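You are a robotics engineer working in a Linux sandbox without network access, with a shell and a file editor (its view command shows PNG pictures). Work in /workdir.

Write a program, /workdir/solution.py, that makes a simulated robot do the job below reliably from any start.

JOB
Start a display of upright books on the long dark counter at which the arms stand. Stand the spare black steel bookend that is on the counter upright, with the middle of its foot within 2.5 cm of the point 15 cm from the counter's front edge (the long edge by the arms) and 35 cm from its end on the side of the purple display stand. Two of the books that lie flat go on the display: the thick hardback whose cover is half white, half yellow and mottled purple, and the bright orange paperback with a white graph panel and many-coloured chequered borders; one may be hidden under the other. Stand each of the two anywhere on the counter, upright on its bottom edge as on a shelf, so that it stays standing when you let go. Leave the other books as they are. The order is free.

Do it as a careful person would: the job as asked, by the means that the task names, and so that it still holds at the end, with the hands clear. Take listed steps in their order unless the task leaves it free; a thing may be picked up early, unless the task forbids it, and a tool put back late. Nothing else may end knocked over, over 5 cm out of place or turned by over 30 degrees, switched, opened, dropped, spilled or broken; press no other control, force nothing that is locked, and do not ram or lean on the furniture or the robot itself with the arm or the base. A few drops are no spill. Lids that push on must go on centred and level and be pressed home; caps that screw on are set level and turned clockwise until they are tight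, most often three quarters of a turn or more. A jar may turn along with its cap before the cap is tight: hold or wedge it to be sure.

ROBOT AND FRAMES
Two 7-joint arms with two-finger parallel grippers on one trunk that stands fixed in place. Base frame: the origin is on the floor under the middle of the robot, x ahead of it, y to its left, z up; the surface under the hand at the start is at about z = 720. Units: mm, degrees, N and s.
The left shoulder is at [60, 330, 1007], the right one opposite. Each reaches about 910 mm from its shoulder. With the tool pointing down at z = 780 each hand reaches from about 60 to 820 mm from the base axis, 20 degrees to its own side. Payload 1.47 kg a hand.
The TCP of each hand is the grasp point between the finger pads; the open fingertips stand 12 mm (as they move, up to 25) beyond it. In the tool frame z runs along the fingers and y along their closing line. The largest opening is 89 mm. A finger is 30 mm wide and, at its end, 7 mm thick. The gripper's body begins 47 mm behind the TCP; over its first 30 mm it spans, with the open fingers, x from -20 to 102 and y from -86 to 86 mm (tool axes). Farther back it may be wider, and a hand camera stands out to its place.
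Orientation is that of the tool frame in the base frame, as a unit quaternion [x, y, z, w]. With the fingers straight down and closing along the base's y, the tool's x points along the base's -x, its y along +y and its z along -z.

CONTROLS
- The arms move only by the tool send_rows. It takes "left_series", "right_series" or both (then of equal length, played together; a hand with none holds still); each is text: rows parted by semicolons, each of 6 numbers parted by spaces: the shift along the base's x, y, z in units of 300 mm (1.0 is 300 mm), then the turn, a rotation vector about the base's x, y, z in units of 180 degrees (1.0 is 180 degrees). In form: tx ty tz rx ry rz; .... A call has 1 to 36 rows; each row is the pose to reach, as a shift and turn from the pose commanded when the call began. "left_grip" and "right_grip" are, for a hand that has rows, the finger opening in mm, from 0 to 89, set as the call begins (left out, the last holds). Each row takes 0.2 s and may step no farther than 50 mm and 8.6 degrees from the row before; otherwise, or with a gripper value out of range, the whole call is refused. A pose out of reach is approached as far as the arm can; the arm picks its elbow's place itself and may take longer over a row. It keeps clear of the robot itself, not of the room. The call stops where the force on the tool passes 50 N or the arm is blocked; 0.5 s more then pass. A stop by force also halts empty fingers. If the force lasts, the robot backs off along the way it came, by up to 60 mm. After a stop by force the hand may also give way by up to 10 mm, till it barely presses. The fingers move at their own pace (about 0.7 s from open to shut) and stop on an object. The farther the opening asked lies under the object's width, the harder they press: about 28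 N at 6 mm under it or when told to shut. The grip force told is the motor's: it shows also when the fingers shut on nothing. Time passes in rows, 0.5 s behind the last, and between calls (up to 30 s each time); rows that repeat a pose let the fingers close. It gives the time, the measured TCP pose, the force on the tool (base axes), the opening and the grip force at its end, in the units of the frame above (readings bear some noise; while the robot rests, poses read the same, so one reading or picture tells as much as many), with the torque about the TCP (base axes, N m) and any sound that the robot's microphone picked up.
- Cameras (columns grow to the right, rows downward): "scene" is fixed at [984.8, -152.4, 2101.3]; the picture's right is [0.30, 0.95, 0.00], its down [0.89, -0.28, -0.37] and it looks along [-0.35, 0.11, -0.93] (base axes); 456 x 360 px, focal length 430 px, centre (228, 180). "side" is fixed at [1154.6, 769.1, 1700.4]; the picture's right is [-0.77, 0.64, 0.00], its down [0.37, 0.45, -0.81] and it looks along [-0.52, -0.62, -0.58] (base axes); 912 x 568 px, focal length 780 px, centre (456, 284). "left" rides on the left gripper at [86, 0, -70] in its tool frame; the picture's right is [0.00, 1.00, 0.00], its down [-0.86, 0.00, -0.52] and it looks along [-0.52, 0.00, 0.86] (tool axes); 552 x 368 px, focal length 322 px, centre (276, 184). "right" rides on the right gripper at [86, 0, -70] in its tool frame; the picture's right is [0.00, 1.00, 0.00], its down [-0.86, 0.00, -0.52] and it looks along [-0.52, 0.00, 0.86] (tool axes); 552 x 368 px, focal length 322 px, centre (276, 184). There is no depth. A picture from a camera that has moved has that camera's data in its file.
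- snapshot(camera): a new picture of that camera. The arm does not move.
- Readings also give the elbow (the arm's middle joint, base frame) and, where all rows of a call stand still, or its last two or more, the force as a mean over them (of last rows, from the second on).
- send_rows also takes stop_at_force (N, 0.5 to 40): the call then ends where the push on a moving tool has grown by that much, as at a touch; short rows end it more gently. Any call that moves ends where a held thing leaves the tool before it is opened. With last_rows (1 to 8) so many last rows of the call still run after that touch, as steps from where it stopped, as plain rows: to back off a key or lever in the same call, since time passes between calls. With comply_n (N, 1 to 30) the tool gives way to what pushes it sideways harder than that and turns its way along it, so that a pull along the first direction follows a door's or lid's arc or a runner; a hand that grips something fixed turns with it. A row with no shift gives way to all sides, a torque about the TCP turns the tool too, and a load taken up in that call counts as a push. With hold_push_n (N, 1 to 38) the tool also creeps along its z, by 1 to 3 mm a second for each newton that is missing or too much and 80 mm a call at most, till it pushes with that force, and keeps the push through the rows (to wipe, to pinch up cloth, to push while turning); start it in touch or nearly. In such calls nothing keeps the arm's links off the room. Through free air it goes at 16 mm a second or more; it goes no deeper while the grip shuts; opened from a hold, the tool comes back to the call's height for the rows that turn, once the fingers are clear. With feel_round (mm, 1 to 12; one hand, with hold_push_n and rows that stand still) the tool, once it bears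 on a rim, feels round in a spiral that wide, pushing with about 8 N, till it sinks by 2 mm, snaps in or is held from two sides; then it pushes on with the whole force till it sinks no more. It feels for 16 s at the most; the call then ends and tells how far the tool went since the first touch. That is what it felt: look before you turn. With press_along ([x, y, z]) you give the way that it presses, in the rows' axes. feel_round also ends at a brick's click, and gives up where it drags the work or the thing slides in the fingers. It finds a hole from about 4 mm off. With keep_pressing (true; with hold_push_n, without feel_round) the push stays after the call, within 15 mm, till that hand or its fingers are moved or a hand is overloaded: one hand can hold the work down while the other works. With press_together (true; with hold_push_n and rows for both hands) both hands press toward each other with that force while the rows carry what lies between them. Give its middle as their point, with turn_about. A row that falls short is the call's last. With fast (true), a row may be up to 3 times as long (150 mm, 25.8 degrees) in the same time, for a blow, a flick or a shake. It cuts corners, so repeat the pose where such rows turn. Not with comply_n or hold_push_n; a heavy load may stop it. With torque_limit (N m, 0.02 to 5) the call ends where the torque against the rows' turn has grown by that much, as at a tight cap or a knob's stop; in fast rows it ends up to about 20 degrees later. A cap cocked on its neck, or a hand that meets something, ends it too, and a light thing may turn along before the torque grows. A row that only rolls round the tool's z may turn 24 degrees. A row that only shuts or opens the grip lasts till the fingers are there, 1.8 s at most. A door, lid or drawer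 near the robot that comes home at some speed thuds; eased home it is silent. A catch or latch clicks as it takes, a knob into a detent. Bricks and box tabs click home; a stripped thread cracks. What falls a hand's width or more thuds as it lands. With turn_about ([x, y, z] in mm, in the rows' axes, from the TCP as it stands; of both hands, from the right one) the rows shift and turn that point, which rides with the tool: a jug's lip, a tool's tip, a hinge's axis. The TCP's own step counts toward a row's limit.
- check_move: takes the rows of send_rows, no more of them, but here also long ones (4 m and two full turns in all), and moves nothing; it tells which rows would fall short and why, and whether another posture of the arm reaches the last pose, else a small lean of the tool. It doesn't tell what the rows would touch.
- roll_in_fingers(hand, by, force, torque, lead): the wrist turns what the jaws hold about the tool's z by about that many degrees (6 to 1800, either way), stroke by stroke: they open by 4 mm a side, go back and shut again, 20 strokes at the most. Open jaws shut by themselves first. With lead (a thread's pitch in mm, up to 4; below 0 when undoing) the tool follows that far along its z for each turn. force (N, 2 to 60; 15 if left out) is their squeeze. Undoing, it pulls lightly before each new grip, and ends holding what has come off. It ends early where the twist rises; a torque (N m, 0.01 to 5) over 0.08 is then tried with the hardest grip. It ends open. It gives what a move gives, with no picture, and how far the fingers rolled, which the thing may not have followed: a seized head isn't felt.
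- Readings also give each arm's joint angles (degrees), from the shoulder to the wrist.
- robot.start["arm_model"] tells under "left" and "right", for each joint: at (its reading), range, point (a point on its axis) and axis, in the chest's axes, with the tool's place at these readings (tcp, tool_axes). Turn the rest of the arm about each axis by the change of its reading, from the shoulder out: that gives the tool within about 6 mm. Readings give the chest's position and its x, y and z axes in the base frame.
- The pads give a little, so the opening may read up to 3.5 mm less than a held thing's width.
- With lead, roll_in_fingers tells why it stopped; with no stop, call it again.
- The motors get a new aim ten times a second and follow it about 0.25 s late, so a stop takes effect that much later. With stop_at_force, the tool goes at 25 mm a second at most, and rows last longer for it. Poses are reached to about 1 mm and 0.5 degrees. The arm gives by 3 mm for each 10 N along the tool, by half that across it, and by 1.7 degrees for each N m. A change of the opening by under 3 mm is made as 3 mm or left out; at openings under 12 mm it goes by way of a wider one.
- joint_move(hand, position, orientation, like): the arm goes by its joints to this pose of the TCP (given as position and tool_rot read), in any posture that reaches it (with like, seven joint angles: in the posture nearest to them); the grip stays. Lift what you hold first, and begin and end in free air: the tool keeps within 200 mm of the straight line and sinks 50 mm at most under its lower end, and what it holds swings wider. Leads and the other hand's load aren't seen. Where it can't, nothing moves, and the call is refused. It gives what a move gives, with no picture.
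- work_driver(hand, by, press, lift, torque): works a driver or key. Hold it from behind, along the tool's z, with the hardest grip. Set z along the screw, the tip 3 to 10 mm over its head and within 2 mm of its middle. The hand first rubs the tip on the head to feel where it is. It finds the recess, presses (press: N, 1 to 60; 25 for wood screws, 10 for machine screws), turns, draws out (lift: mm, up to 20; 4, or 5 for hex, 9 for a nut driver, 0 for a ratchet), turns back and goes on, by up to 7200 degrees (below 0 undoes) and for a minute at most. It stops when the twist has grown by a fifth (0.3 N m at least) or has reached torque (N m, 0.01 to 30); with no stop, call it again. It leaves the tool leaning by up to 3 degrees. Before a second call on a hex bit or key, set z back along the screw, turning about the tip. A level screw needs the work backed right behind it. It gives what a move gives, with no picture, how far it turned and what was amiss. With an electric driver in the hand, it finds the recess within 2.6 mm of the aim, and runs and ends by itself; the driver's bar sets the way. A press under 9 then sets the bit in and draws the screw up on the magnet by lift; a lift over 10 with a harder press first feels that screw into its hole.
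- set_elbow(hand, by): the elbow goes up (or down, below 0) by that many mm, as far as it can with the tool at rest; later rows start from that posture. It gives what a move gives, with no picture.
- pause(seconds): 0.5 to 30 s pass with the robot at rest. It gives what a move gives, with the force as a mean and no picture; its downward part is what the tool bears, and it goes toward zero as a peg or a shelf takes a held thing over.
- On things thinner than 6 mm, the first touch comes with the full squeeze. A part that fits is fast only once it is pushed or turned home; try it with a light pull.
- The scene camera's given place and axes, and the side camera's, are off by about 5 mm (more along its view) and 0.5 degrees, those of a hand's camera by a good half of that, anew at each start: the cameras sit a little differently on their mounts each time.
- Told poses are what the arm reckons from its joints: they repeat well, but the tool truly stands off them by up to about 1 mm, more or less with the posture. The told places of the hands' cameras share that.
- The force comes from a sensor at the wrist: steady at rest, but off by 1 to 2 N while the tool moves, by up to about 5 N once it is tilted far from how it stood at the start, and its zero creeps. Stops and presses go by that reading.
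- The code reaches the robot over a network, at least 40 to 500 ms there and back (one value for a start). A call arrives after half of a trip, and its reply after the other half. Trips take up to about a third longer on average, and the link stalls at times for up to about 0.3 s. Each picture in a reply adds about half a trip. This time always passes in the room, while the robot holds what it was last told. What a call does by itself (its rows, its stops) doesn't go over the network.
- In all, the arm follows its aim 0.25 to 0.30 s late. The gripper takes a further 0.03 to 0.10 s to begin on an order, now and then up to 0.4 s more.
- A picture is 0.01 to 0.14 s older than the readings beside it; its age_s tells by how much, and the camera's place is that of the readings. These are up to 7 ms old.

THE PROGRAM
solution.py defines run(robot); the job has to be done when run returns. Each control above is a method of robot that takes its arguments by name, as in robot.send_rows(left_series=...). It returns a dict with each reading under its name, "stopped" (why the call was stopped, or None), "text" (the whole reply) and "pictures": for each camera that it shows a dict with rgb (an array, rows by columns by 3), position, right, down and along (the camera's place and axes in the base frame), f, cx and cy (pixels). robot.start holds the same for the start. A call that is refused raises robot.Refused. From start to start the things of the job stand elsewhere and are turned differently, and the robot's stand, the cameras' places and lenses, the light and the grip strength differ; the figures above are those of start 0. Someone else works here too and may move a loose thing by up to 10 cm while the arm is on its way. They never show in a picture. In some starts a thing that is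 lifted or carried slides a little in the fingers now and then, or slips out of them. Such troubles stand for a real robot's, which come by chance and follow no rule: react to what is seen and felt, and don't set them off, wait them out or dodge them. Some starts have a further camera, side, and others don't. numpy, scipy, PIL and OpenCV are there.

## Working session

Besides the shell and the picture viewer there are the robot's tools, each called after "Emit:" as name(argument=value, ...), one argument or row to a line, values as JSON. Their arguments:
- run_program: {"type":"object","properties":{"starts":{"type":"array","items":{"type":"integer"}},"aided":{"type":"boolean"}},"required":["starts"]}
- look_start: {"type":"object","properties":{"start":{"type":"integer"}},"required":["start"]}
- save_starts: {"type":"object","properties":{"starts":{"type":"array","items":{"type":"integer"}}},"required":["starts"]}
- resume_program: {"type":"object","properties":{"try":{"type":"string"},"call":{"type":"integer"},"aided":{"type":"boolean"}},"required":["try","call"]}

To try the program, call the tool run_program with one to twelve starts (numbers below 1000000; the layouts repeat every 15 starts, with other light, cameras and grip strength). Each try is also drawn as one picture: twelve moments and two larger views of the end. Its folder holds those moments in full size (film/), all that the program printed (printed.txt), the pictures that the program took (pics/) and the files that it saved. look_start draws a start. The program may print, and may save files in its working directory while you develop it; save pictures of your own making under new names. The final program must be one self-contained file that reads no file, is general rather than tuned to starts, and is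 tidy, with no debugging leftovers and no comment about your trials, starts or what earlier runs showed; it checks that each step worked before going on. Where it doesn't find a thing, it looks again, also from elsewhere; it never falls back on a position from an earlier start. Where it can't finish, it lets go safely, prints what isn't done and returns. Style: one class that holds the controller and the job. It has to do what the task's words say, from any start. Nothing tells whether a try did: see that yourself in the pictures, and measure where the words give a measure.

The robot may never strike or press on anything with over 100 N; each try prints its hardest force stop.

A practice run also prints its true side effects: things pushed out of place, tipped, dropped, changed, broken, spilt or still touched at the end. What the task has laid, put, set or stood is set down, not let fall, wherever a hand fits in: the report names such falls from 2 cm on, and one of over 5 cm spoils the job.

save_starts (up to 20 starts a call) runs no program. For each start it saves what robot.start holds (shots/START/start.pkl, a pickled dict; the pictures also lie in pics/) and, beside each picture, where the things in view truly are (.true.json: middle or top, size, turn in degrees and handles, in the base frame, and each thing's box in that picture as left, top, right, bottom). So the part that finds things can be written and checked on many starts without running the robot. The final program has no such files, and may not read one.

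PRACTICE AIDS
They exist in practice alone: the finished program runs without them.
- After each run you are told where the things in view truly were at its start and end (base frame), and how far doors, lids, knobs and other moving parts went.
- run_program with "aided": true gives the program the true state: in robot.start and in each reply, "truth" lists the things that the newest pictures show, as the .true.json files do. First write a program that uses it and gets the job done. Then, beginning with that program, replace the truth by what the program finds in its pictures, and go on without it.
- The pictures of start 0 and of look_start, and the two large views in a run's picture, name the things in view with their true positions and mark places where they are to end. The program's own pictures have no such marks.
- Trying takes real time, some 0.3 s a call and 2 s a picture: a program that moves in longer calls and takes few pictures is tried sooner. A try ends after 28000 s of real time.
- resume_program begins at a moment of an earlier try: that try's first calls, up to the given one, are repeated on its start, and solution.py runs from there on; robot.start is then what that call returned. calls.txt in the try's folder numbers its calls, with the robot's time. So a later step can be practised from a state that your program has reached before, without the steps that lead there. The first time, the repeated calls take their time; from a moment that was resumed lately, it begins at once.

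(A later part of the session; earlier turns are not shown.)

View /workdir/runs/022_start150/film.png

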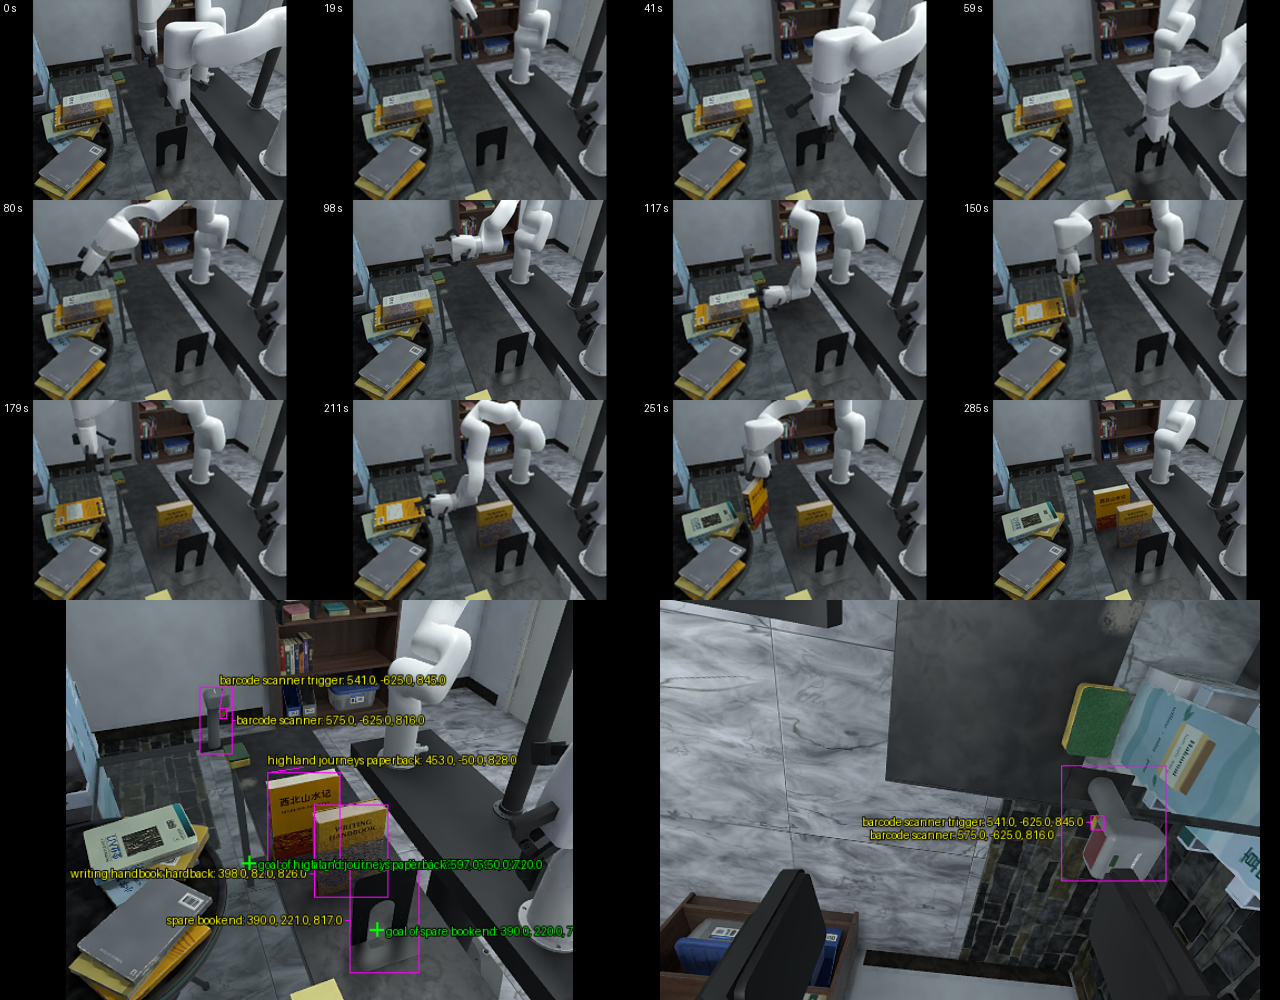

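```bash
cd /workdir && cp main.py solution.py && cp main.py main_v2.py && md5sum solution.py
```

```text
f8af4419c4c24208e1b33d1d05eeeb8e  solution.py
```

Emit:
run_program(
  starts=[200,201,202,203,204,205,206,207,208,209,210,211],
)

```text
start 200: the program ran to its end; ended at 335 s after 192 calls; force stops 0; side effects: none; picture: runs/024_start200/film.png
truly, at the start (base frame, mm): spare bookend middle [279.0, 175.0, 817.0], turned -113.0 degrees; table top top [547.0, -50.0, 720.0], turned -90.0 degrees; writing handbook hardback middle [679.0, -175.0, 821.0], turned 90.0 degrees; highland journeys paperback middle [720.0, -170.0, 790.0], turned 90.0 degrees; back half of the writing handbook hardback middle [679.0, -175.0, 840.0], turned to -0.0 degrees (shut 0.0, open 178.0); back half of the highland journeys paperback middle [720.0, -170.0, 805.0], turned to -0.0 degrees (shut 0.0, open 178.0); back half of the business basics paperback middle [767.0, -165.0, 776.0], turned to -0.0 degrees (shut 0.0, open 178.0); back half of the hundred years paperback middle [749.0, -163.0, 753.0], turned to -0.0 degrees (shut 0.0, open 178.0); business basics paperback middle [768.0, -166.0, 765.0], turned -80.0 degrees; hundred years paperback middle [749.0, -163.0, 740.0], turned -120.0 degrees; sponge middle [480.0, -520.0, 736.0]; barcode scanner middle [525.0, -625.0, 816.0], turned -90.0 degrees; barcode scanner trigger middle [491.0, -625.0, 845.0], turned to -0.0 degrees (shut 0.0, open 12.0); front half of the school diaries paperback middle [771.0, -118.0, 730.0], turned to -0.0 degrees (shut 0.0, open 178.0); slip pad middle [498.0, 350.0, 724.0], turned 2.0 degrees; school diaries paperback middle [771.0, -118.0, 723.0], turned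 -65.0 degrees
truly, at the end (base frame, mm): spare bookend middle [352.0, 222.0, 817.0], turned -90.0 degrees; table top top [547.0, -50.0, 720.0], turned -90.0 degrees; writing handbook hardback middle [330.0, 79.0, 826.0], turned 0.0 degrees; highland journeys paperback middle [346.0, -51.0, 828.0], turned 0.0 degrees; barcode scanner trigger middle [491.0, -625.0, 845.0], turned to -0.0 degrees (shut 0.0, open 12.0); barcode scanner middle [525.0, -625.0, 816.0], turned -90.0 degrees; sponge middle [480.0, -520.0, 736.0]
truly, parts that move: back half of the writing handbook hardback turns from 0 (shut) to 178 (open) degrees: -0 at the start, -0 to -0 on the way, -0 at the end; back half of the highland journeys paperback turns from 0 (shut) to 178 (open) degrees: -0 at the start, -0 to -0 on the way, -0 at the end; back half of the business basics paperback turns from 0 (shut) to 178 (open) degrees: -0 at the start, -0 to -0 on the way, -0 at the end; back half of the hundred years paperback turns from 0 (shut) to 178 (open) degrees: -0 at the start, -0 to -0 on the way, -0 at the end; barcode scanner trigger turns from 0 (shut) to 12 (open) degrees: -0 at the start, -0 to -0 on the way, -0 at the end; front half of the school diaries paperback turns from 0 (shut) to 178 (open) degrees: -0 at the start, -0 to -0 on the way, -0 at the end; ink pad lid turns from 0 (shut) to 178 (open) degrees: 178 at the start, 178 to 178 on the way, 178 at the end; back half of the world letters paperback turns from 0 (shut) to 178 (open) degrees: -0 at the start, -0 to -0 on the way, -0 at the end
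The display stands.

start 201: the program ran to its end; ended at 291 s after 161 calls; force stops 0; side effects: none; picture: runs/024_start201/film.png
truly, at the start (base frame, mm): spare bookend middle [411.0, -27.0, 817.0], turned -31.0 degrees; table top top [647.0, 0.0, 720.0], turned -90.0 degrees; writing handbook hardback middle [779.0, -125.0, 821.0], turned 90.0 degrees; highland journeys paperback middle [820.0, -120.0, 790.0], turned 90.0 degrees; back half of the writing handbook hardback middle [779.0, -125.0, 840.0], turned to -0.0 degrees (shut 0.0, open 178.0); slip pad middle [598.0, 400.0, 724.0], turned 2.0 degrees; sponge middle [580.0, -470.0, 736.0]; back half of the highland journeys paperback middle [820.0, -120.0, 805.0], turned to -0.0 degrees (shut 0.0, open 178.0)
truly, at the end (base frame, mm): spare bookend middle [443.0, 271.0, 817.0], turned -90.0 degrees; table top top [647.0, 0.0, 720.0], turned -90.0 degrees; writing handbook hardback middle [447.0, 130.0, 826.0], turned 0.0 degrees; highland journeys paperback middle [445.0, -2.0, 828.0], turned 0.0 degrees; barcode scanner trigger middle [591.0, -575.0, 845.0], turned to -0.0 degrees (shut 0.0, open 12.0); barcode scanner middle [625.0, -575.0, 816.0], turned -90.0 degrees
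truly, parts that move: back half of the writing handbook hardback turns from 0 (shut) to 178 (open) degrees: -0 at the start, -0 to -0 on the way, -0 at the end; back half of the highland journeys paperback turns from 0 (shut) to 178 (open) degrees: -0 at the start, -0 to -0 on the way, -0 at the end; barcode scanner trigger turns from 0 (shut) to 12 (open) degrees: -0 at the start, -0 to -0 on the way, -0 at the end; ink pad lid turns from 0 (shut) to 178 (open) degrees: 178 at the start, 178 to 178 on the way, 178 at the end; back half of the business basics paperback turns from 0 (shut) to 178 (open) degrees: -0 at the start, -0 to -0 on the way, -0 at the end; back half of the hundred years paperback turns from 0 (shut) to 178 (open) degrees: -0 at the start, -0 to -0 on the way, -0 at the end; front half of the school diaries paperback turns from 0 (shut) to 178 (open) degrees: -0 at the start, -0 to -0 on the way, -0 at the end; back half of the world letters paperback turns from 0 (shut) to 178 (open) degrees: -0 at the start, -0 to -0 on the way, -0 at the end
The display stands.

start 202: the program ran to its end; ended at 333 s after 161 calls; force stops 0; side effects: none; picture: runs/024_start202/film.png
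truly, at the start (base frame, mm): spare bookend middle [401.0, 147.0, 817.0], turned -133.0 degrees; table top top [597.0, 0.0, 720.0], turned -90.0 degrees; writing handbook hardback middle [729.0, -125.0, 821.0], turned 90.0 degrees; highland journeys paperback middle [770.0, -120.0, 790.0], turned 90.0 degrees; back half of the writing handbook hardback middle [729.0, -125.0, 840.0], turned to -0.0 degrees (shut 0.0, open 178.0); back half of the highland journeys paperback middle [770.0, -120.0, 805.0], turned to -0.0 degrees (shut 0.0, open 178.0); slip pad middle [548.0, 400.0, 724.0], turned 2.0 degrees; back half of the business basics paperback middle [817.0, -115.0, 776.0], turned to -0.0 degrees (shut 0.0, open 178.0); back half of the hundred years paperback middle [799.0, -113.0, 753.0], turned to -0.0 degrees (shut 0.0, open 178.0); sponge middle [530.0, -470.0, 736.0]; business basics paperback middle [818.0, -116.0, 765.0], turned -80.0 degrees; hundred years paperback middle [799.0, -113.0, 740.0], turned -120.0 degrees
truly, at the end (base frame, mm): spare bookend middle [398.0, 270.0, 817.0], turned -90.0 degrees; table top top [597.0, 0.0, 720.0], turned -90.0 degrees; writing handbook hardback middle [397.0, 130.0, 826.0], turned 0.0 degrees; highland journeys paperback middle [393.0, -4.0, 828.0], turned 0.0 degrees; barcode scanner trigger middle [541.0, -575.0, 845.0], turned to -0.0 degrees (shut 0.0, open 12.0); barcode scanner middle [575.0, -575.0, 816.0], turned -90.0 degrees
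truly, parts that move: back half of the writing handbook hardback turns from 0 (shut) to 178 (open) degrees: -0 at the start, -0 to -0 on the way, -0 at the end; back half of the highland journeys paperback turns from 0 (shut) to 178 (open) degrees: -0 at the start, -0 to -0 on the way, -0 at the end; back half of the business basics paperback turns from 0 (shut) to 178 (open) degrees: -0 at the start, -0 to -0 on the way, -0 at the end; back half of the hundred years paperback turns from 0 (shut) to 178 (open) degrees: -0 at the start, -0 to -0 on the way, -0 at the end; barcode scanner trigger turns from 0 (shut) to 12 (open) degrees: -0 at the start, -0 to -0 on the way, -0 at the end; back half of the world letters paperback turns from 0 (shut) to 178 (open) degrees: -0 at the start, -0 to -0 on the way, -0 at the end; ink pad lid turns from 0 (shut) to 178 (open) degrees: 178 at the start, 178 to 178 on the way, 178 at the end; front half of the school diaries paperback turns from 0 (shut) to 178 (open) degrees: -0 at the start, -0 to -0 on the way, -0 at the end
The display stands.

start 203: the program ran to its end; ended at 313 s after 161 calls; force stops 0; side effects: none; picture: runs/024_start203/film.png
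truly, at the start (base frame, mm): spare bookend middle [415.0, 29.0, 817.0], turned 77.0 degrees; table top top [547.0, -50.0, 720.0], turned -90.0 degrees; writing handbook hardback middle [679.0, -175.0, 821.0], turned 90.0 degrees; highland journeys paperback middle [720.0, -170.0, 790.0], turned 90.0 degrees; back half of the writing handbook hardback middle [679.0, -175.0, 840.0], turned to -0.0 degrees (shut 0.0, open 178.0); back half of the highland journeys paperback middle [720.0, -170.0, 805.0], turned to -0.0 degrees (shut 0.0, open 178.0); sponge middle [480.0, -520.0, 736.0]; slip pad middle [498.0, 350.0, 724.0], turned 2.0 degrees; back half of the hundred years paperback middle [749.0, -163.0, 753.0], turned to -0.0 degrees (shut 0.0, open 178.0); back half of the business basics paperback middle [767.0, -165.0, 776.0], turned to -0.0 degrees (shut 0.0, open 178.0); barcode scanner trigger middle [491.0, -625.0, 845.0], turned to -0.0 degrees (shut 0.0, open 12.0); hundred years paperback middle [749.0, -163.0, 740.0], turned -120.0 degrees; business basics paperback middle [768.0, -166.0, 765.0], turned -80.0 degrees; barcode scanner middle [525.0, -625.0, 816.0], turned -90.0 degrees; front half of the school diaries paperback middle [771.0, -118.0, 730.0], turned to -0.0 degrees (shut 0.0, open 178.0); school diaries paperback middle [771.0, -118.0, 723.0], turned -65.0 degrees
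truly, at the end (base frame, mm): spare bookend middle [344.0, 219.0, 817.0], turned 90.0 degrees; table top top [547.0, -50.0, 720.0], turned -90.0 degrees; writing handbook hardback middle [345.0, 80.0, 826.0], turned 0.0 degrees; highland journeys paperback middle [342.0, -55.0, 828.0], turned 0.0 degrees; barcode scanner trigger middle [491.0, -625.0, 845.0], turned to -0.0 degrees (shut 0.0, open 12.0); barcode scanner middle [525.0, -625.0, 816.0], turned -90.0 degrees; sponge middle [480.0, -520.0, 736.0]
truly, parts that move: back half of the writing handbook hardback turns from 0 (shut) to 178 (open) degrees: -0 at the start, -0 to -0 on the way, -0 at the end; back half of the highland journeys paperback turns from 0 (shut) to 178 (open) degrees: -0 at the start, -0 to -0 on the way, -0 at the end; back half of the hundred years paperback turns from 0 (shut) to 178 (open) degrees: -0 at the start, -0 to -0 on the way, -0 at the end; back half of the business basics paperback turns from 0 (shut) to 178 (open) degrees: -0 at the start, -0 to -0 on the way, -0 at the end; barcode scanner trigger turns from 0 (shut) to 12 (open) degrees: -0 at the start, -0 to -0 on the way, -0 at the end; front half of the school diaries paperback turns from 0 (shut) to 178 (open) degrees: -0 at the start, -0 to -0 on the way, -0 at the end; ink pad lid turns from 0 (shut) to 178 (open) degrees: 178 at the start, 178 to 178 on the way, 178 at the end; back half of the world letters paperback turns from 0 (shut) to 178 (open) degrees: -0 at the start, -0 to -0 on the way, -0 at the end
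The display stands.

start 204: the program ran to its end; ended at 305 s after 169 calls; force stops 0; side effects: none; picture: runs/024_start204/film.png
truly, at the start (base frame, mm): spare bookend middle [290.0, -18.0, 817.0], turned -50.0 degrees; table top top [547.0, -100.0, 720.0], turned -90.0 degrees; writing handbook hardback middle [679.0, -225.0, 821.0], turned 90.0 degrees; highland journeys paperback middle [720.0, -220.0, 790.0], turned 90.0 degrees; slip pad middle [498.0, 300.0, 724.0], turned 2.0 degrees; back half of the writing handbook hardback middle [679.0, -225.0, 840.0], turned to -0.0 degrees (shut 0.0, open 178.0); back half of the highland journeys paperback middle [720.0, -220.0, 805.0], turned to -0.0 degrees (shut 0.0, open 178.0); ink pad middle [484.0, 440.0, 727.0], turned -90.0 degrees; back half of the world letters paperback middle [768.0, 21.0, 761.0], turned to -0.0 degrees (shut 0.0, open 178.0); world letters paperback middle [768.0, 21.0, 754.0], turned -48.0 degrees; ink pad lid middle [558.0, 440.0, 723.0], turned to 178.0 degrees (shut 0.0, open 178.0); front half of the home almanac paperback middle [782.0, 58.0, 730.0], turned to -0.0 degrees (shut 0.0, open 178.0); back half of the business basics paperback middle [767.0, -215.0, 776.0], turned to -0.0 degrees (shut 0.0, open 178.0); front half of the old prose paperback middle [792.0, 42.0, 746.0], turned to -0.0 degrees (shut 0.0, open 178.0); back half of the hundred years paperback middle [749.0, -213.0, 753.0], turned to -0.0 degrees (shut 0.0, open 178.0); home almanac paperback middle [782.0, 58.0, 723.0], turned -54.0 degrees
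truly, at the end (base frame, mm): spare bookend middle [341.0, 168.0, 817.0], turned -90.0 degrees; table top top [547.0, -100.0, 720.0], turned -90.0 degrees; writing handbook hardback middle [346.0, 28.0, 826.0], turned 1.0 degrees; highland journeys paperback middle [342.0, -106.0, 828.0], turned 0.0 degrees; barcode scanner trigger middle [491.0, -675.0, 845.0], turned to -0.0 degrees (shut 0.0, open 12.0); barcode scanner middle [525.0, -675.0, 816.0], turned -90.0 degrees; sponge middle [480.0, -570.0, 736.0]
truly, parts that move: back half of the writing handbook hardback turns from 0 (shut) to 178 (open) degrees: -0 at the start, -0 to -0 on the way, -0 at the end; back half of the highland journeys paperback turns from 0 (shut) to 178 (open) degrees: -0 at the start, -0 to -0 on the way, -0 at the end; back half of the world letters paperback turns from 0 (shut) to 178 (open) degrees: -0 at the start, -0 to -0 on the way, -0 at the end; ink pad lid turns from 0 (shut) to 178 (open) degrees: 178 at the start, 178 to 178 on the way, 178 at the end; front half of the home almanac paperback turns from 0 (shut) to 178 (open) degrees: -0 at the start, -0 to -0 on the way, -0 at the end; back half of the business basics paperback turns from 0 (shut) to 178 (open) degrees: -0 at the start, -0 to -0 on the way, -0 at the end; front half of the old prose paperback turns from 0 (shut) to 178 (open) degrees: -0 at the start, -0 to -0 on the way, -0 at the end; back half of the hundred years paperback turns from 0 (shut) to 178 (open) degrees: -0 at the start, -0 to -0 on the way, -0 at the end
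The display stands.

start 205: the program ran to its end; ended at 310 s after 171 calls; force stops 0; side effects: none; picture: runs/024_start205/film.png
truly, at the start (base frame, mm): spare bookend middle [340.0, -84.0, 817.0], turned 177.0 degrees; table top top [597.0, 0.0, 720.0], turned -90.0 degrees; writing handbook hardback middle [729.0, -125.0, 821.0], turned 90.0 degrees; highland journeys paperback middle [770.0, -120.0, 790.0], turned 90.0 degrees; back half of the writing handbook hardback middle [729.0, -125.0, 840.0], turned to -0.0 degrees (shut 0.0, open 178.0); barcode scanner trigger middle [541.0, -575.0, 845.0], turned to -0.0 degrees (shut 0.0, open 12.0); sponge middle [530.0, -470.0, 736.0]; barcode scanner middle [575.0, -575.0, 816.0], turned -90.0 degrees; slip pad middle [548.0, 400.0, 724.0], turned 2.0 degrees; back half of the highland journeys paperback middle [770.0, -120.0, 805.0], turned to -0.0 degrees (shut 0.0, open 178.0)
truly, at the end (base frame, mm): spare bookend middle [394.0, 273.0, 817.0], turned -90.0 degrees; table top top [597.0, 0.0, 720.0], turned -90.0 degrees; writing handbook hardback middle [402.0, 131.0, 826.0], turned 0.0 degrees; highland journeys paperback middle [384.0, -2.0, 828.0], turned 0.0 degrees; barcode scanner trigger middle [541.0, -575.0, 845.0], turned to -0.0 degrees (shut 0.0, open 12.0); barcode scanner middle [575.0, -575.0, 816.0], turned -90.0 degrees
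truly, parts that move: back half of the writing handbook hardback turns from 0 (shut) to 178 (open) degrees: -0 at the start, -0 to -0 on the way, 0 at the end; barcode scanner trigger turns from 0 (shut) to 12 (open) degrees: -0 at the start, -0 to -0 on the way, -0 at the end; back half of the highland journeys paperback turns from 0 (shut) to 178 (open) degrees: -0 at the start, -0 to -0 on the way, -0 at the end; ink pad lid turns from 0 (shut) to 178 (open) degrees: 178 at the start, 178 to 178 on the way, 178 at the end; back half of the business basics paperback turns from 0 (shut) to 178 (open) degrees: -0 at the start, -0 to -0 on the way, -0 at the end; back half of the hundred years paperback turns from 0 (shut) to 178 (open) degrees: -0 at the start, -0 to -0 on the way, -0 at the end; front half of the school diaries paperback turns from 0 (shut) to 178 (open) degrees: -0 at the start, -0 to -0 on the way, -0 at the end; back half of the world letters paperback turns from 0 (shut) to 178 (open) degrees: -0 at the start, -0 to -0 on the way, -0 at the end
The display stands.

start 206: the program ran to its end; ended at 283 s after 167 calls; force stops 0; side effects: none; picture: runs/024_start206/film.png
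truly, at the start (base frame, mm): spare bookend middle [382.0, 271.0, 817.0], turned -71.0 degrees; table top top [597.0, -50.0, 720.0], turned -90.0 degrees; writing handbook hardback middle [729.0, -175.0, 821.0], turned 90.0 degrees; highland journeys paperback middle [770.0, -170.0, 790.0], turned 90.0 degrees; slip pad middle [548.0, 350.0, 724.0], turned 2.0 degrees; back half of the writing handbook hardback middle [729.0, -175.0, 840.0], turned to -0.0 degrees (shut 0.0, open 178.0); back half of the highland journeys paperback middle [770.0, -170.0, 805.0], turned to -0.0 degrees (shut 0.0, open 178.0); ink pad middle [534.0, 490.0, 727.0], turned -90.0 degrees
truly, at the end (base frame, mm): spare bookend middle [389.0, 222.0, 817.0], turned -90.0 degrees; table top top [597.0, -50.0, 720.0], turned -90.0 degrees; writing handbook hardback middle [373.0, 78.0, 826.0], turned 0.0 degrees; highland journeys paperback middle [385.0, -54.0, 828.0], turned 0.0 degrees; barcode scanner trigger middle [541.0, -625.0, 845.0], turned to -0.0 degrees (shut 0.0, open 12.0); barcode scanner middle [575.0, -625.0, 816.0], turned -90.0 degrees
truly, parts that move: back half of the writing handbook hardback turns from 0 (shut) to 178 (open) degrees: -0 at the start, -0 to -0 on the way, -0 at the end; back half of the highland journeys paperback turns from 0 (shut) to 178 (open) degrees: -0 at the start, -0 to -0 on the way, -0 at the end; barcode scanner trigger turns from 0 (shut) to 12 (open) degrees: -0 at the start, -0 to -0 on the way, -0 at the end; ink pad lid turns from 0 (shut) to 178 (open) degrees: 178 at the start, 178 to 178 on the way, 178 at the end; back half of the business basics paperback turns from 0 (shut) to 178 (open) degrees: -0 at the start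, -0 to -0 on the way, -0 at the end; back half of the hundred years paperback turns from 0 (shut) to 178 (open) degrees: -0 at the start, -0 to -0 on the way, -0 at the end; front half of the school diaries paperback turns from 0 (shut) to 178 (open) degrees: -0 at the start, -0 to -0 on the way, -0 at the end; back half of the world letters paperback turns from 0 (shut) to 178 (open) degrees: -0 at the start, -0 to -0 on the way, -0 at the end
The display stands.

start 207: the program ran to its end; ended at 334 s after 160 calls; force stops 0; side effects: none; picture: runs/024_start207/film.png
truly, at the start (base frame, mm): spare bookend middle [374.0, 334.0, 817.0], turned -98.0 degrees; table top top [647.0, 0.0, 720.0], turned -90.0 degrees; writing handbook hardback middle [779.0, -125.0, 821.0], turned 90.0 degrees; highland journeys paperback middle [820.0, -120.0, 790.0], turned 90.0 degrees; back half of the writing handbook hardback middle [779.0, -125.0, 840.0], turned to -0.0 degrees (shut 0.0, open 178.0); back half of the highland journeys paperback middle [820.0, -120.0, 805.0], turned to -0.0 degrees (shut 0.0, open 178.0); slip pad middle [598.0, 400.0, 724.0], turned 2.0 degrees
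truly, at the end (base frame, mm): spare bookend middle [444.0, 270.0, 817.0], turned -90.0 degrees; table top top [647.0, 0.0, 720.0], turned -90.0 degrees; writing handbook hardback middle [448.0, 129.0, 826.0], turned 0.0 degrees; highland journeys paperback middle [447.0, -3.0, 828.0], turned 0.0 degrees; barcode scanner trigger middle [591.0, -575.0, 845.0], turned to -0.0 degrees (shut 0.0, open 12.0); barcode scanner middle [625.0, -575.0, 816.0], turned -90.0 degrees
truly, parts that move: back half of the writing handbook hardback turns from 0 (shut) to 178 (open) degrees: -0 at the start, -0 to -0 on the way, -0 at the end; back half of the highland journeys paperback turns from 0 (shut) to 178 (open) degrees: -0 at the start, -0 to -0 on the way, -0 at the end; barcode scanner trigger turns from 0 (shut) to 12 (open) degrees: -0 at the start, -0 to -0 on the way, -0 at the end; ink pad lid turns from 0 (shut) to 178 (open) degrees: 178 at the start, 178 to 178 on the way, 178 at the end; back half of the business basics paperback turns from 0 (shut) to 178 (open) degrees: -0 at the start, -0 to -0 on the way, -0 at the end; back half of the hundred years paperback turns from 0 (shut) to 178 (open) degrees: -0 at the start, -0 to -0 on the way, -0 at the end; front half of the school diaries paperback turns from 0 (shut) to 178 (open) degrees: -0 at the start, -0 to -0 on the way, -0 at the end; back half of the world letters paperback turns from 0 (shut) to 178 (open) degrees: -0 at the start, -0 to -0 on the way, -0 at the end
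The display stands.

start 208: the program ran to its end; ended at 356 s after 160 calls; force stops 0; side effects: none; picture: runs/024_start208/film.png
truly, at the start (base frame, mm): spare bookend middle [288.0, 288.0, 817.0], turned 58.0 degrees; table top top [547.0, -50.0, 720.0], turned -90.0 degrees; writing handbook hardback middle [679.0, -175.0, 821.0], turned 90.0 degrees; highland journeys paperback middle [720.0, -170.0, 790.0], turned 90.0 degrees; slip pad middle [498.0, 350.0, 724.0], turned 2.0 degrees; ink pad middle [484.0, 490.0, 727.0], turned -90.0 degrees; back half of the writing handbook hardback middle [679.0, -175.0, 840.0], turned to -0.0 degrees (shut 0.0, open 178.0); ink pad lid middle [558.0, 490.0, 723.0], turned to 178.0 degrees (shut 0.0, open 178.0); rubber stamp middle [630.0, 510.0, 759.0], turned -80.0 degrees; back half of the highland journeys paperback middle [720.0, -170.0, 805.0], turned to -0.0 degrees (shut 0.0, open 178.0); back half of the world letters paperback middle [768.0, 71.0, 761.0], turned to -0.0 degrees (shut 0.0, open 178.0); world letters paperback middle [768.0, 71.0, 754.0], turned -48.0 degrees; front half of the home almanac paperback middle [782.0, 108.0, 730.0], turned to -0.0 degrees (shut 0.0, open 178.0); home almanac paperback middle [782.0, 108.0, 723.0], turned -54.0 degrees; front half of the old prose paperback middle [792.0, 92.0, 746.0], turned to -0.0 degrees (shut 0.0, open 178.0)
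truly, at the end (base frame, mm): spare bookend middle [339.0, 223.0, 817.0], turned 90.0 degrees; table top top [547.0, -50.0, 720.0], turned -90.0 degrees; writing handbook hardback middle [339.0, 83.0, 826.0], turned 0.0 degrees; highland journeys paperback middle [338.0, -50.0, 828.0], turned 1.0 degrees; barcode scanner trigger middle [491.0, -625.0, 845.0], turned to -0.0 degrees (shut 0.0, open 12.0); barcode scanner middle [525.0, -625.0, 816.0], turned -90.0 degrees; sponge middle [480.0, -520.0, 736.0]
truly, parts that move: back half of the writing handbook hardback turns from 0 (shut) to 178 (open) degrees: -0 at the start, -0 to -0 on the way, 0 at the end; ink pad lid turns from 0 (shut) to 178 (open) degrees: 178 at the start, 178 to 178 on the way, 178 at the end; back half of the highland journeys paperback turns from 0 (shut) to 178 (open) degrees: -0 at the start, -0 to -0 on the way, -0 at the end; back half of the world letters paperback turns from 0 (shut) to 178 (open) degrees: -0 at the start, -0 to -0 on the way, -0 at the end; front half of the home almanac paperback turns from 0 (shut) to 178 (open) degrees: -0 at the start, -0 to -0 on the way, -0 at the end; front half of the old prose paperback turns from 0 (shut) to 178 (open) degrees: -0 at the start, -0 to -0 on the way, -0 at the end; barcode scanner trigger turns from 0 (shut) to 12 (open) degrees: -0 at the start, -0 to -0 on the way, -0 at the end; back half of the business basics paperback turns from 0 (shut) to 178 (open) degrees: -0 at the start, -0 to -0 on the way, -0 at the end
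The display stands.

start 209: the program ran to its end; ended at 338 s after 180 calls; force stops 0; side effects: none; picture: runs/024_start209/film.png
truly, at the start (base frame, mm): spare bookend middle [381.0, -235.0, 817.0], turned 141.0 degrees; table top top [597.0, -100.0, 720.0], turned -90.0 degrees; writing handbook hardback middle [729.0, -225.0, 821.0], turned 90.0 degrees; highland journeys paperback middle [770.0, -220.0, 790.0], turned 90.0 degrees; sponge middle [530.0, -570.0, 736.0]; back half of the writing handbook hardback middle [729.0, -225.0, 840.0], turned to -0.0 degrees (shut 0.0, open 178.0); barcode scanner trigger middle [541.0, -675.0, 845.0], turned to -0.0 degrees (shut 0.0, open 12.0); slip pad middle [548.0, 300.0, 724.0], turned 2.0 degrees; barcode scanner middle [575.0, -675.0, 816.0], turned -90.0 degrees; back half of the highland journeys paperback middle [770.0, -220.0, 805.0], turned to -0.0 degrees (shut 0.0, open 178.0); ink pad middle [534.0, 440.0, 727.0], turned -90.0 degrees; back half of the business basics paperback middle [817.0, -215.0, 776.0], turned to -0.0 degrees (shut 0.0, open 178.0); back half of the hundred years paperback middle [799.0, -213.0, 753.0], turned to -0.0 degrees (shut 0.0, open 178.0); business basics paperback middle [818.0, -216.0, 765.0], turned -80.0 degrees; ink pad lid middle [608.0, 440.0, 723.0], turned to 178.0 degrees (shut 0.0, open 178.0); hundred years paperback middle [799.0, -213.0, 740.0], turned -120.0 degrees
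truly, at the end (base frame, mm): spare bookend middle [387.0, 166.0, 817.0], turned 90.0 degrees; table top top [597.0, -100.0, 720.0], turned -90.0 degrees; writing handbook hardback middle [397.0, 26.0, 826.0], turned 0.0 degrees; highland journeys paperback middle [395.0, -106.0, 828.0], turned 0.0 degrees; barcode scanner trigger middle [541.0, -675.0, 845.0], turned to -0.0 degrees (shut 0.0, open 12.0); barcode scanner middle [575.0, -675.0, 816.0], turned -90.0 degrees
truly, parts that move: back half of the writing handbook hardback turns from 0 (shut) to 178 (open) degrees: -0 at the start, -0 to -0 on the way, 0 at the end; barcode scanner trigger turns from 0 (shut) to 12 (open) degrees: -0 at the start, -0 to -0 on the way, -0 at the end; back half of the highland journeys paperback turns from 0 (shut) to 178 (open) degrees: -0 at the start, -0 to -0 on the way, -0 at the end; back half of the business basics paperback turns from 0 (shut) to 178 (open) degrees: -0 at the start, -0 to -0 on the way, -0 at the end; back half of the hundred years paperback turns from 0 (shut) to 178 (open) degrees: -0 at the start, -0 to -0 on the way, -0 at the end; ink pad lid turns from 0 (shut) to 178 (open) degrees: 178 at the start, 178 to 178 on the way, 178 at the end; front half of the school diaries paperback turns from 0 (shut) to 178 (open) degrees: -0 at the start, -0 to -0 on the way, -0 at the end; back half of the world letters paperback turns from 0 (shut) to 178 (open) degrees: -0 at the start, -0 to -0 on the way, -0 at the end
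The display stands.

start 210: the program ran to its end; ended at 326 s after 196 calls; force stops 0; side effects: none; picture: runs/024_start210/film.png
truly, at the start (base frame, mm): spare bookend middle [450.0, 169.0, 817.0], turned -90.0 degrees; table top top [597.0, -50.0, 720.0], turned -90.0 degrees; writing handbook hardback middle [729.0, -175.0, 821.0], turned 90.0 degrees; highland journeys paperback middle [770.0, -170.0, 790.0], turned 90.0 degrees; back half of the writing handbook hardback middle [729.0, -175.0, 840.0], turned to -0.0 degrees (shut 0.0, open 178.0); back half of the highland journeys paperback middle [770.0, -170.0, 805.0], turned to -0.0 degrees (shut 0.0, open 178.0); slip pad middle [548.0, 350.0, 724.0], turned 2.0 degrees; sponge middle [530.0, -520.0, 736.0]; back half of the business basics paperback middle [817.0, -165.0, 776.0], turned to -0.0 degrees (shut 0.0, open 178.0); back half of the hundred years paperback middle [799.0, -163.0, 753.0], turned to -0.0 degrees (shut 0.0, open 178.0); business basics paperback middle [818.0, -166.0, 765.0], turned -80.0 degrees; barcode scanner middle [575.0, -625.0, 816.0], turned -90.0 degrees; barcode scanner trigger middle [541.0, -625.0, 845.0], turned to -0.0 degrees (shut 0.0, open 12.0); hundred years paperback middle [799.0, -163.0, 740.0], turned -120.0 degrees; ink pad middle [534.0, 490.0, 727.0], turned -90.0 degrees; front half of the school diaries paperback middle [821.0, -118.0, 730.0], turned to -0.0 degrees (shut 0.0, open 178.0)
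truly, at the end (base frame, mm): spare bookend middle [395.0, 222.0, 817.0], turned -90.0 degrees; table top top [597.0, -50.0, 720.0], turned -90.0 degrees; writing handbook hardback middle [398.0, 79.0, 826.0], turned 0.0 degrees; highland journeys paperback middle [390.0, -52.0, 828.0], turned 0.0 degrees; barcode scanner trigger middle [541.0, -625.0, 845.0], turned to -0.0 degrees (shut 0.0, open 12.0); barcode scanner middle [575.0, -625.0, 816.0], turned -90.0 degrees
truly, parts that move: back half of the writing handbook hardback turns from 0 (shut) to 178 (open) degrees: -0 at the start, -0 to -0 on the way, -0 at the end; back half of the highland journeys paperback turns from 0 (shut) to 178 (open) degrees: -0 at the start, -0 to -0 on the way, -0 at the end; back half of the business basics paperback turns from 0 (shut) to 178 (open) degrees: -0 at the start, -0 to -0 on the way, -0 at the end; back half of the hundred years paperback turns from 0 (shut) to 178 (open) degrees: -0 at the start, -0 to -0 on the way, -0 at the end; barcode scanner trigger turns from 0 (shut) to 12 (open) degrees: -0 at the start, -0 to -0 on the way, -0 at the end; front half of the school diaries paperback turns from 0 (shut) to 178 (open) degrees: -0 at the start, -0 to -0 on the way, -0 at the end; back half of the world letters paperback turns from 0 (shut) to 178 (open) degrees: -0 at the start, -0 to -0 on the way, -0 at the end; ink pad lid turns from 0 (shut) to 178 (open) degrees: 178 at the start, 178 to 178 on the way, 178 at the end
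The display stands.

start 211: the program ran to its end; ended at 370 s after 176 calls; force stops 0; side effects: none; picture: runs/024_start211/film.png
truly, at the start (base frame, mm): spare bookend middle [410.0, 100.0, 817.0], turned 61.0 degrees; table top top [597.0, -100.0, 720.0], turned -90.0 degrees; writing handbook hardback middle [729.0, -225.0, 821.0], turned 90.0 degrees; highland journeys paperback middle [770.0, -220.0, 790.0], turned 90.0 degrees; back half of the writing handbook hardback middle [729.0, -225.0, 840.0], turned to -0.0 degrees (shut 0.0, open 178.0); slip pad middle [548.0, 300.0, 724.0], turned 2.0 degrees; back half of the highland journeys paperback middle [770.0, -220.0, 805.0], turned to -0.0 degrees (shut 0.0, open 178.0); ink pad middle [534.0, 440.0, 727.0], turned -90.0 degrees; ink pad lid middle [608.0, 440.0, 723.0], turned to 178.0 degrees (shut 0.0, open 178.0); back half of the hundred years paperback middle [799.0, -213.0, 753.0], turned to -0.0 degrees (shut 0.0, open 178.0); back half of the business basics paperback middle [817.0, -215.0, 776.0], turned to -0.0 degrees (shut 0.0, open 178.0); rubber stamp middle [680.0, 460.0, 759.0], turned -80.0 degrees; hundred years paperback middle [799.0, -213.0, 740.0], turned -120.0 degrees; business basics paperback middle [818.0, -216.0, 765.0], turned -80.0 degrees; front half of the school diaries paperback middle [821.0, -168.0, 730.0], turned to -0.0 degrees (shut 0.0, open 178.0); sponge middle [530.0, -570.0, 736.0]
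truly, at the end (base frame, mm): spare bookend middle [401.0, 175.0, 817.0], turned 89.0 degrees; table top top [597.0, -100.0, 720.0], turned -90.0 degrees; writing handbook hardback middle [394.0, 34.0, 826.0], turned 0.0 degrees; highland journeys paperback middle [389.0, -97.0, 828.0], turned 0.0 degrees; barcode scanner trigger middle [541.0, -675.0, 845.0], turned to -0.0 degrees (shut 0.0, open 12.0); barcode scanner middle [575.0, -675.0, 816.0], turned -90.0 degrees
truly, parts that move: back half of the writing handbook hardback turns from 0 (shut) to 178 (open) degrees: -0 at the start, -0 to -0 on the way, 0 at the end; back half of the highland journeys paperback turns from 0 (shut) to 178 (open) degrees: -0 at the start, -0 to -0 on the way, -0 at the end; ink pad lid turns from 0 (shut) to 178 (open) degrees: 178 at the start, 178 to 178 on the way, 178 at the end; back half of the hundred years paperback turns from 0 (shut) to 178 (open) degrees: -0 at the start, -0 to -0 on the way, -0 at the end; back half of the business basics paperback turns from 0 (shut) to 178 (open) degrees: -0 at the start, -0 to -0 on the way, -0 at the end; front half of the school diaries paperback turns from 0 (shut) to 178 (open) degrees: -0 at the start, -0 to -0 on the way, -0 at the end; barcode scanner trigger turns from 0 (shut) to 12 (open) degrees: -0 at the start, -0 to -0 on the way, -0 at the end; back half of the world letters paperback turns from 0 (shut) to 178 (open) degrees: -0 at the start, -0 to -0 on the way, -0 at the end
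The display stands.
```

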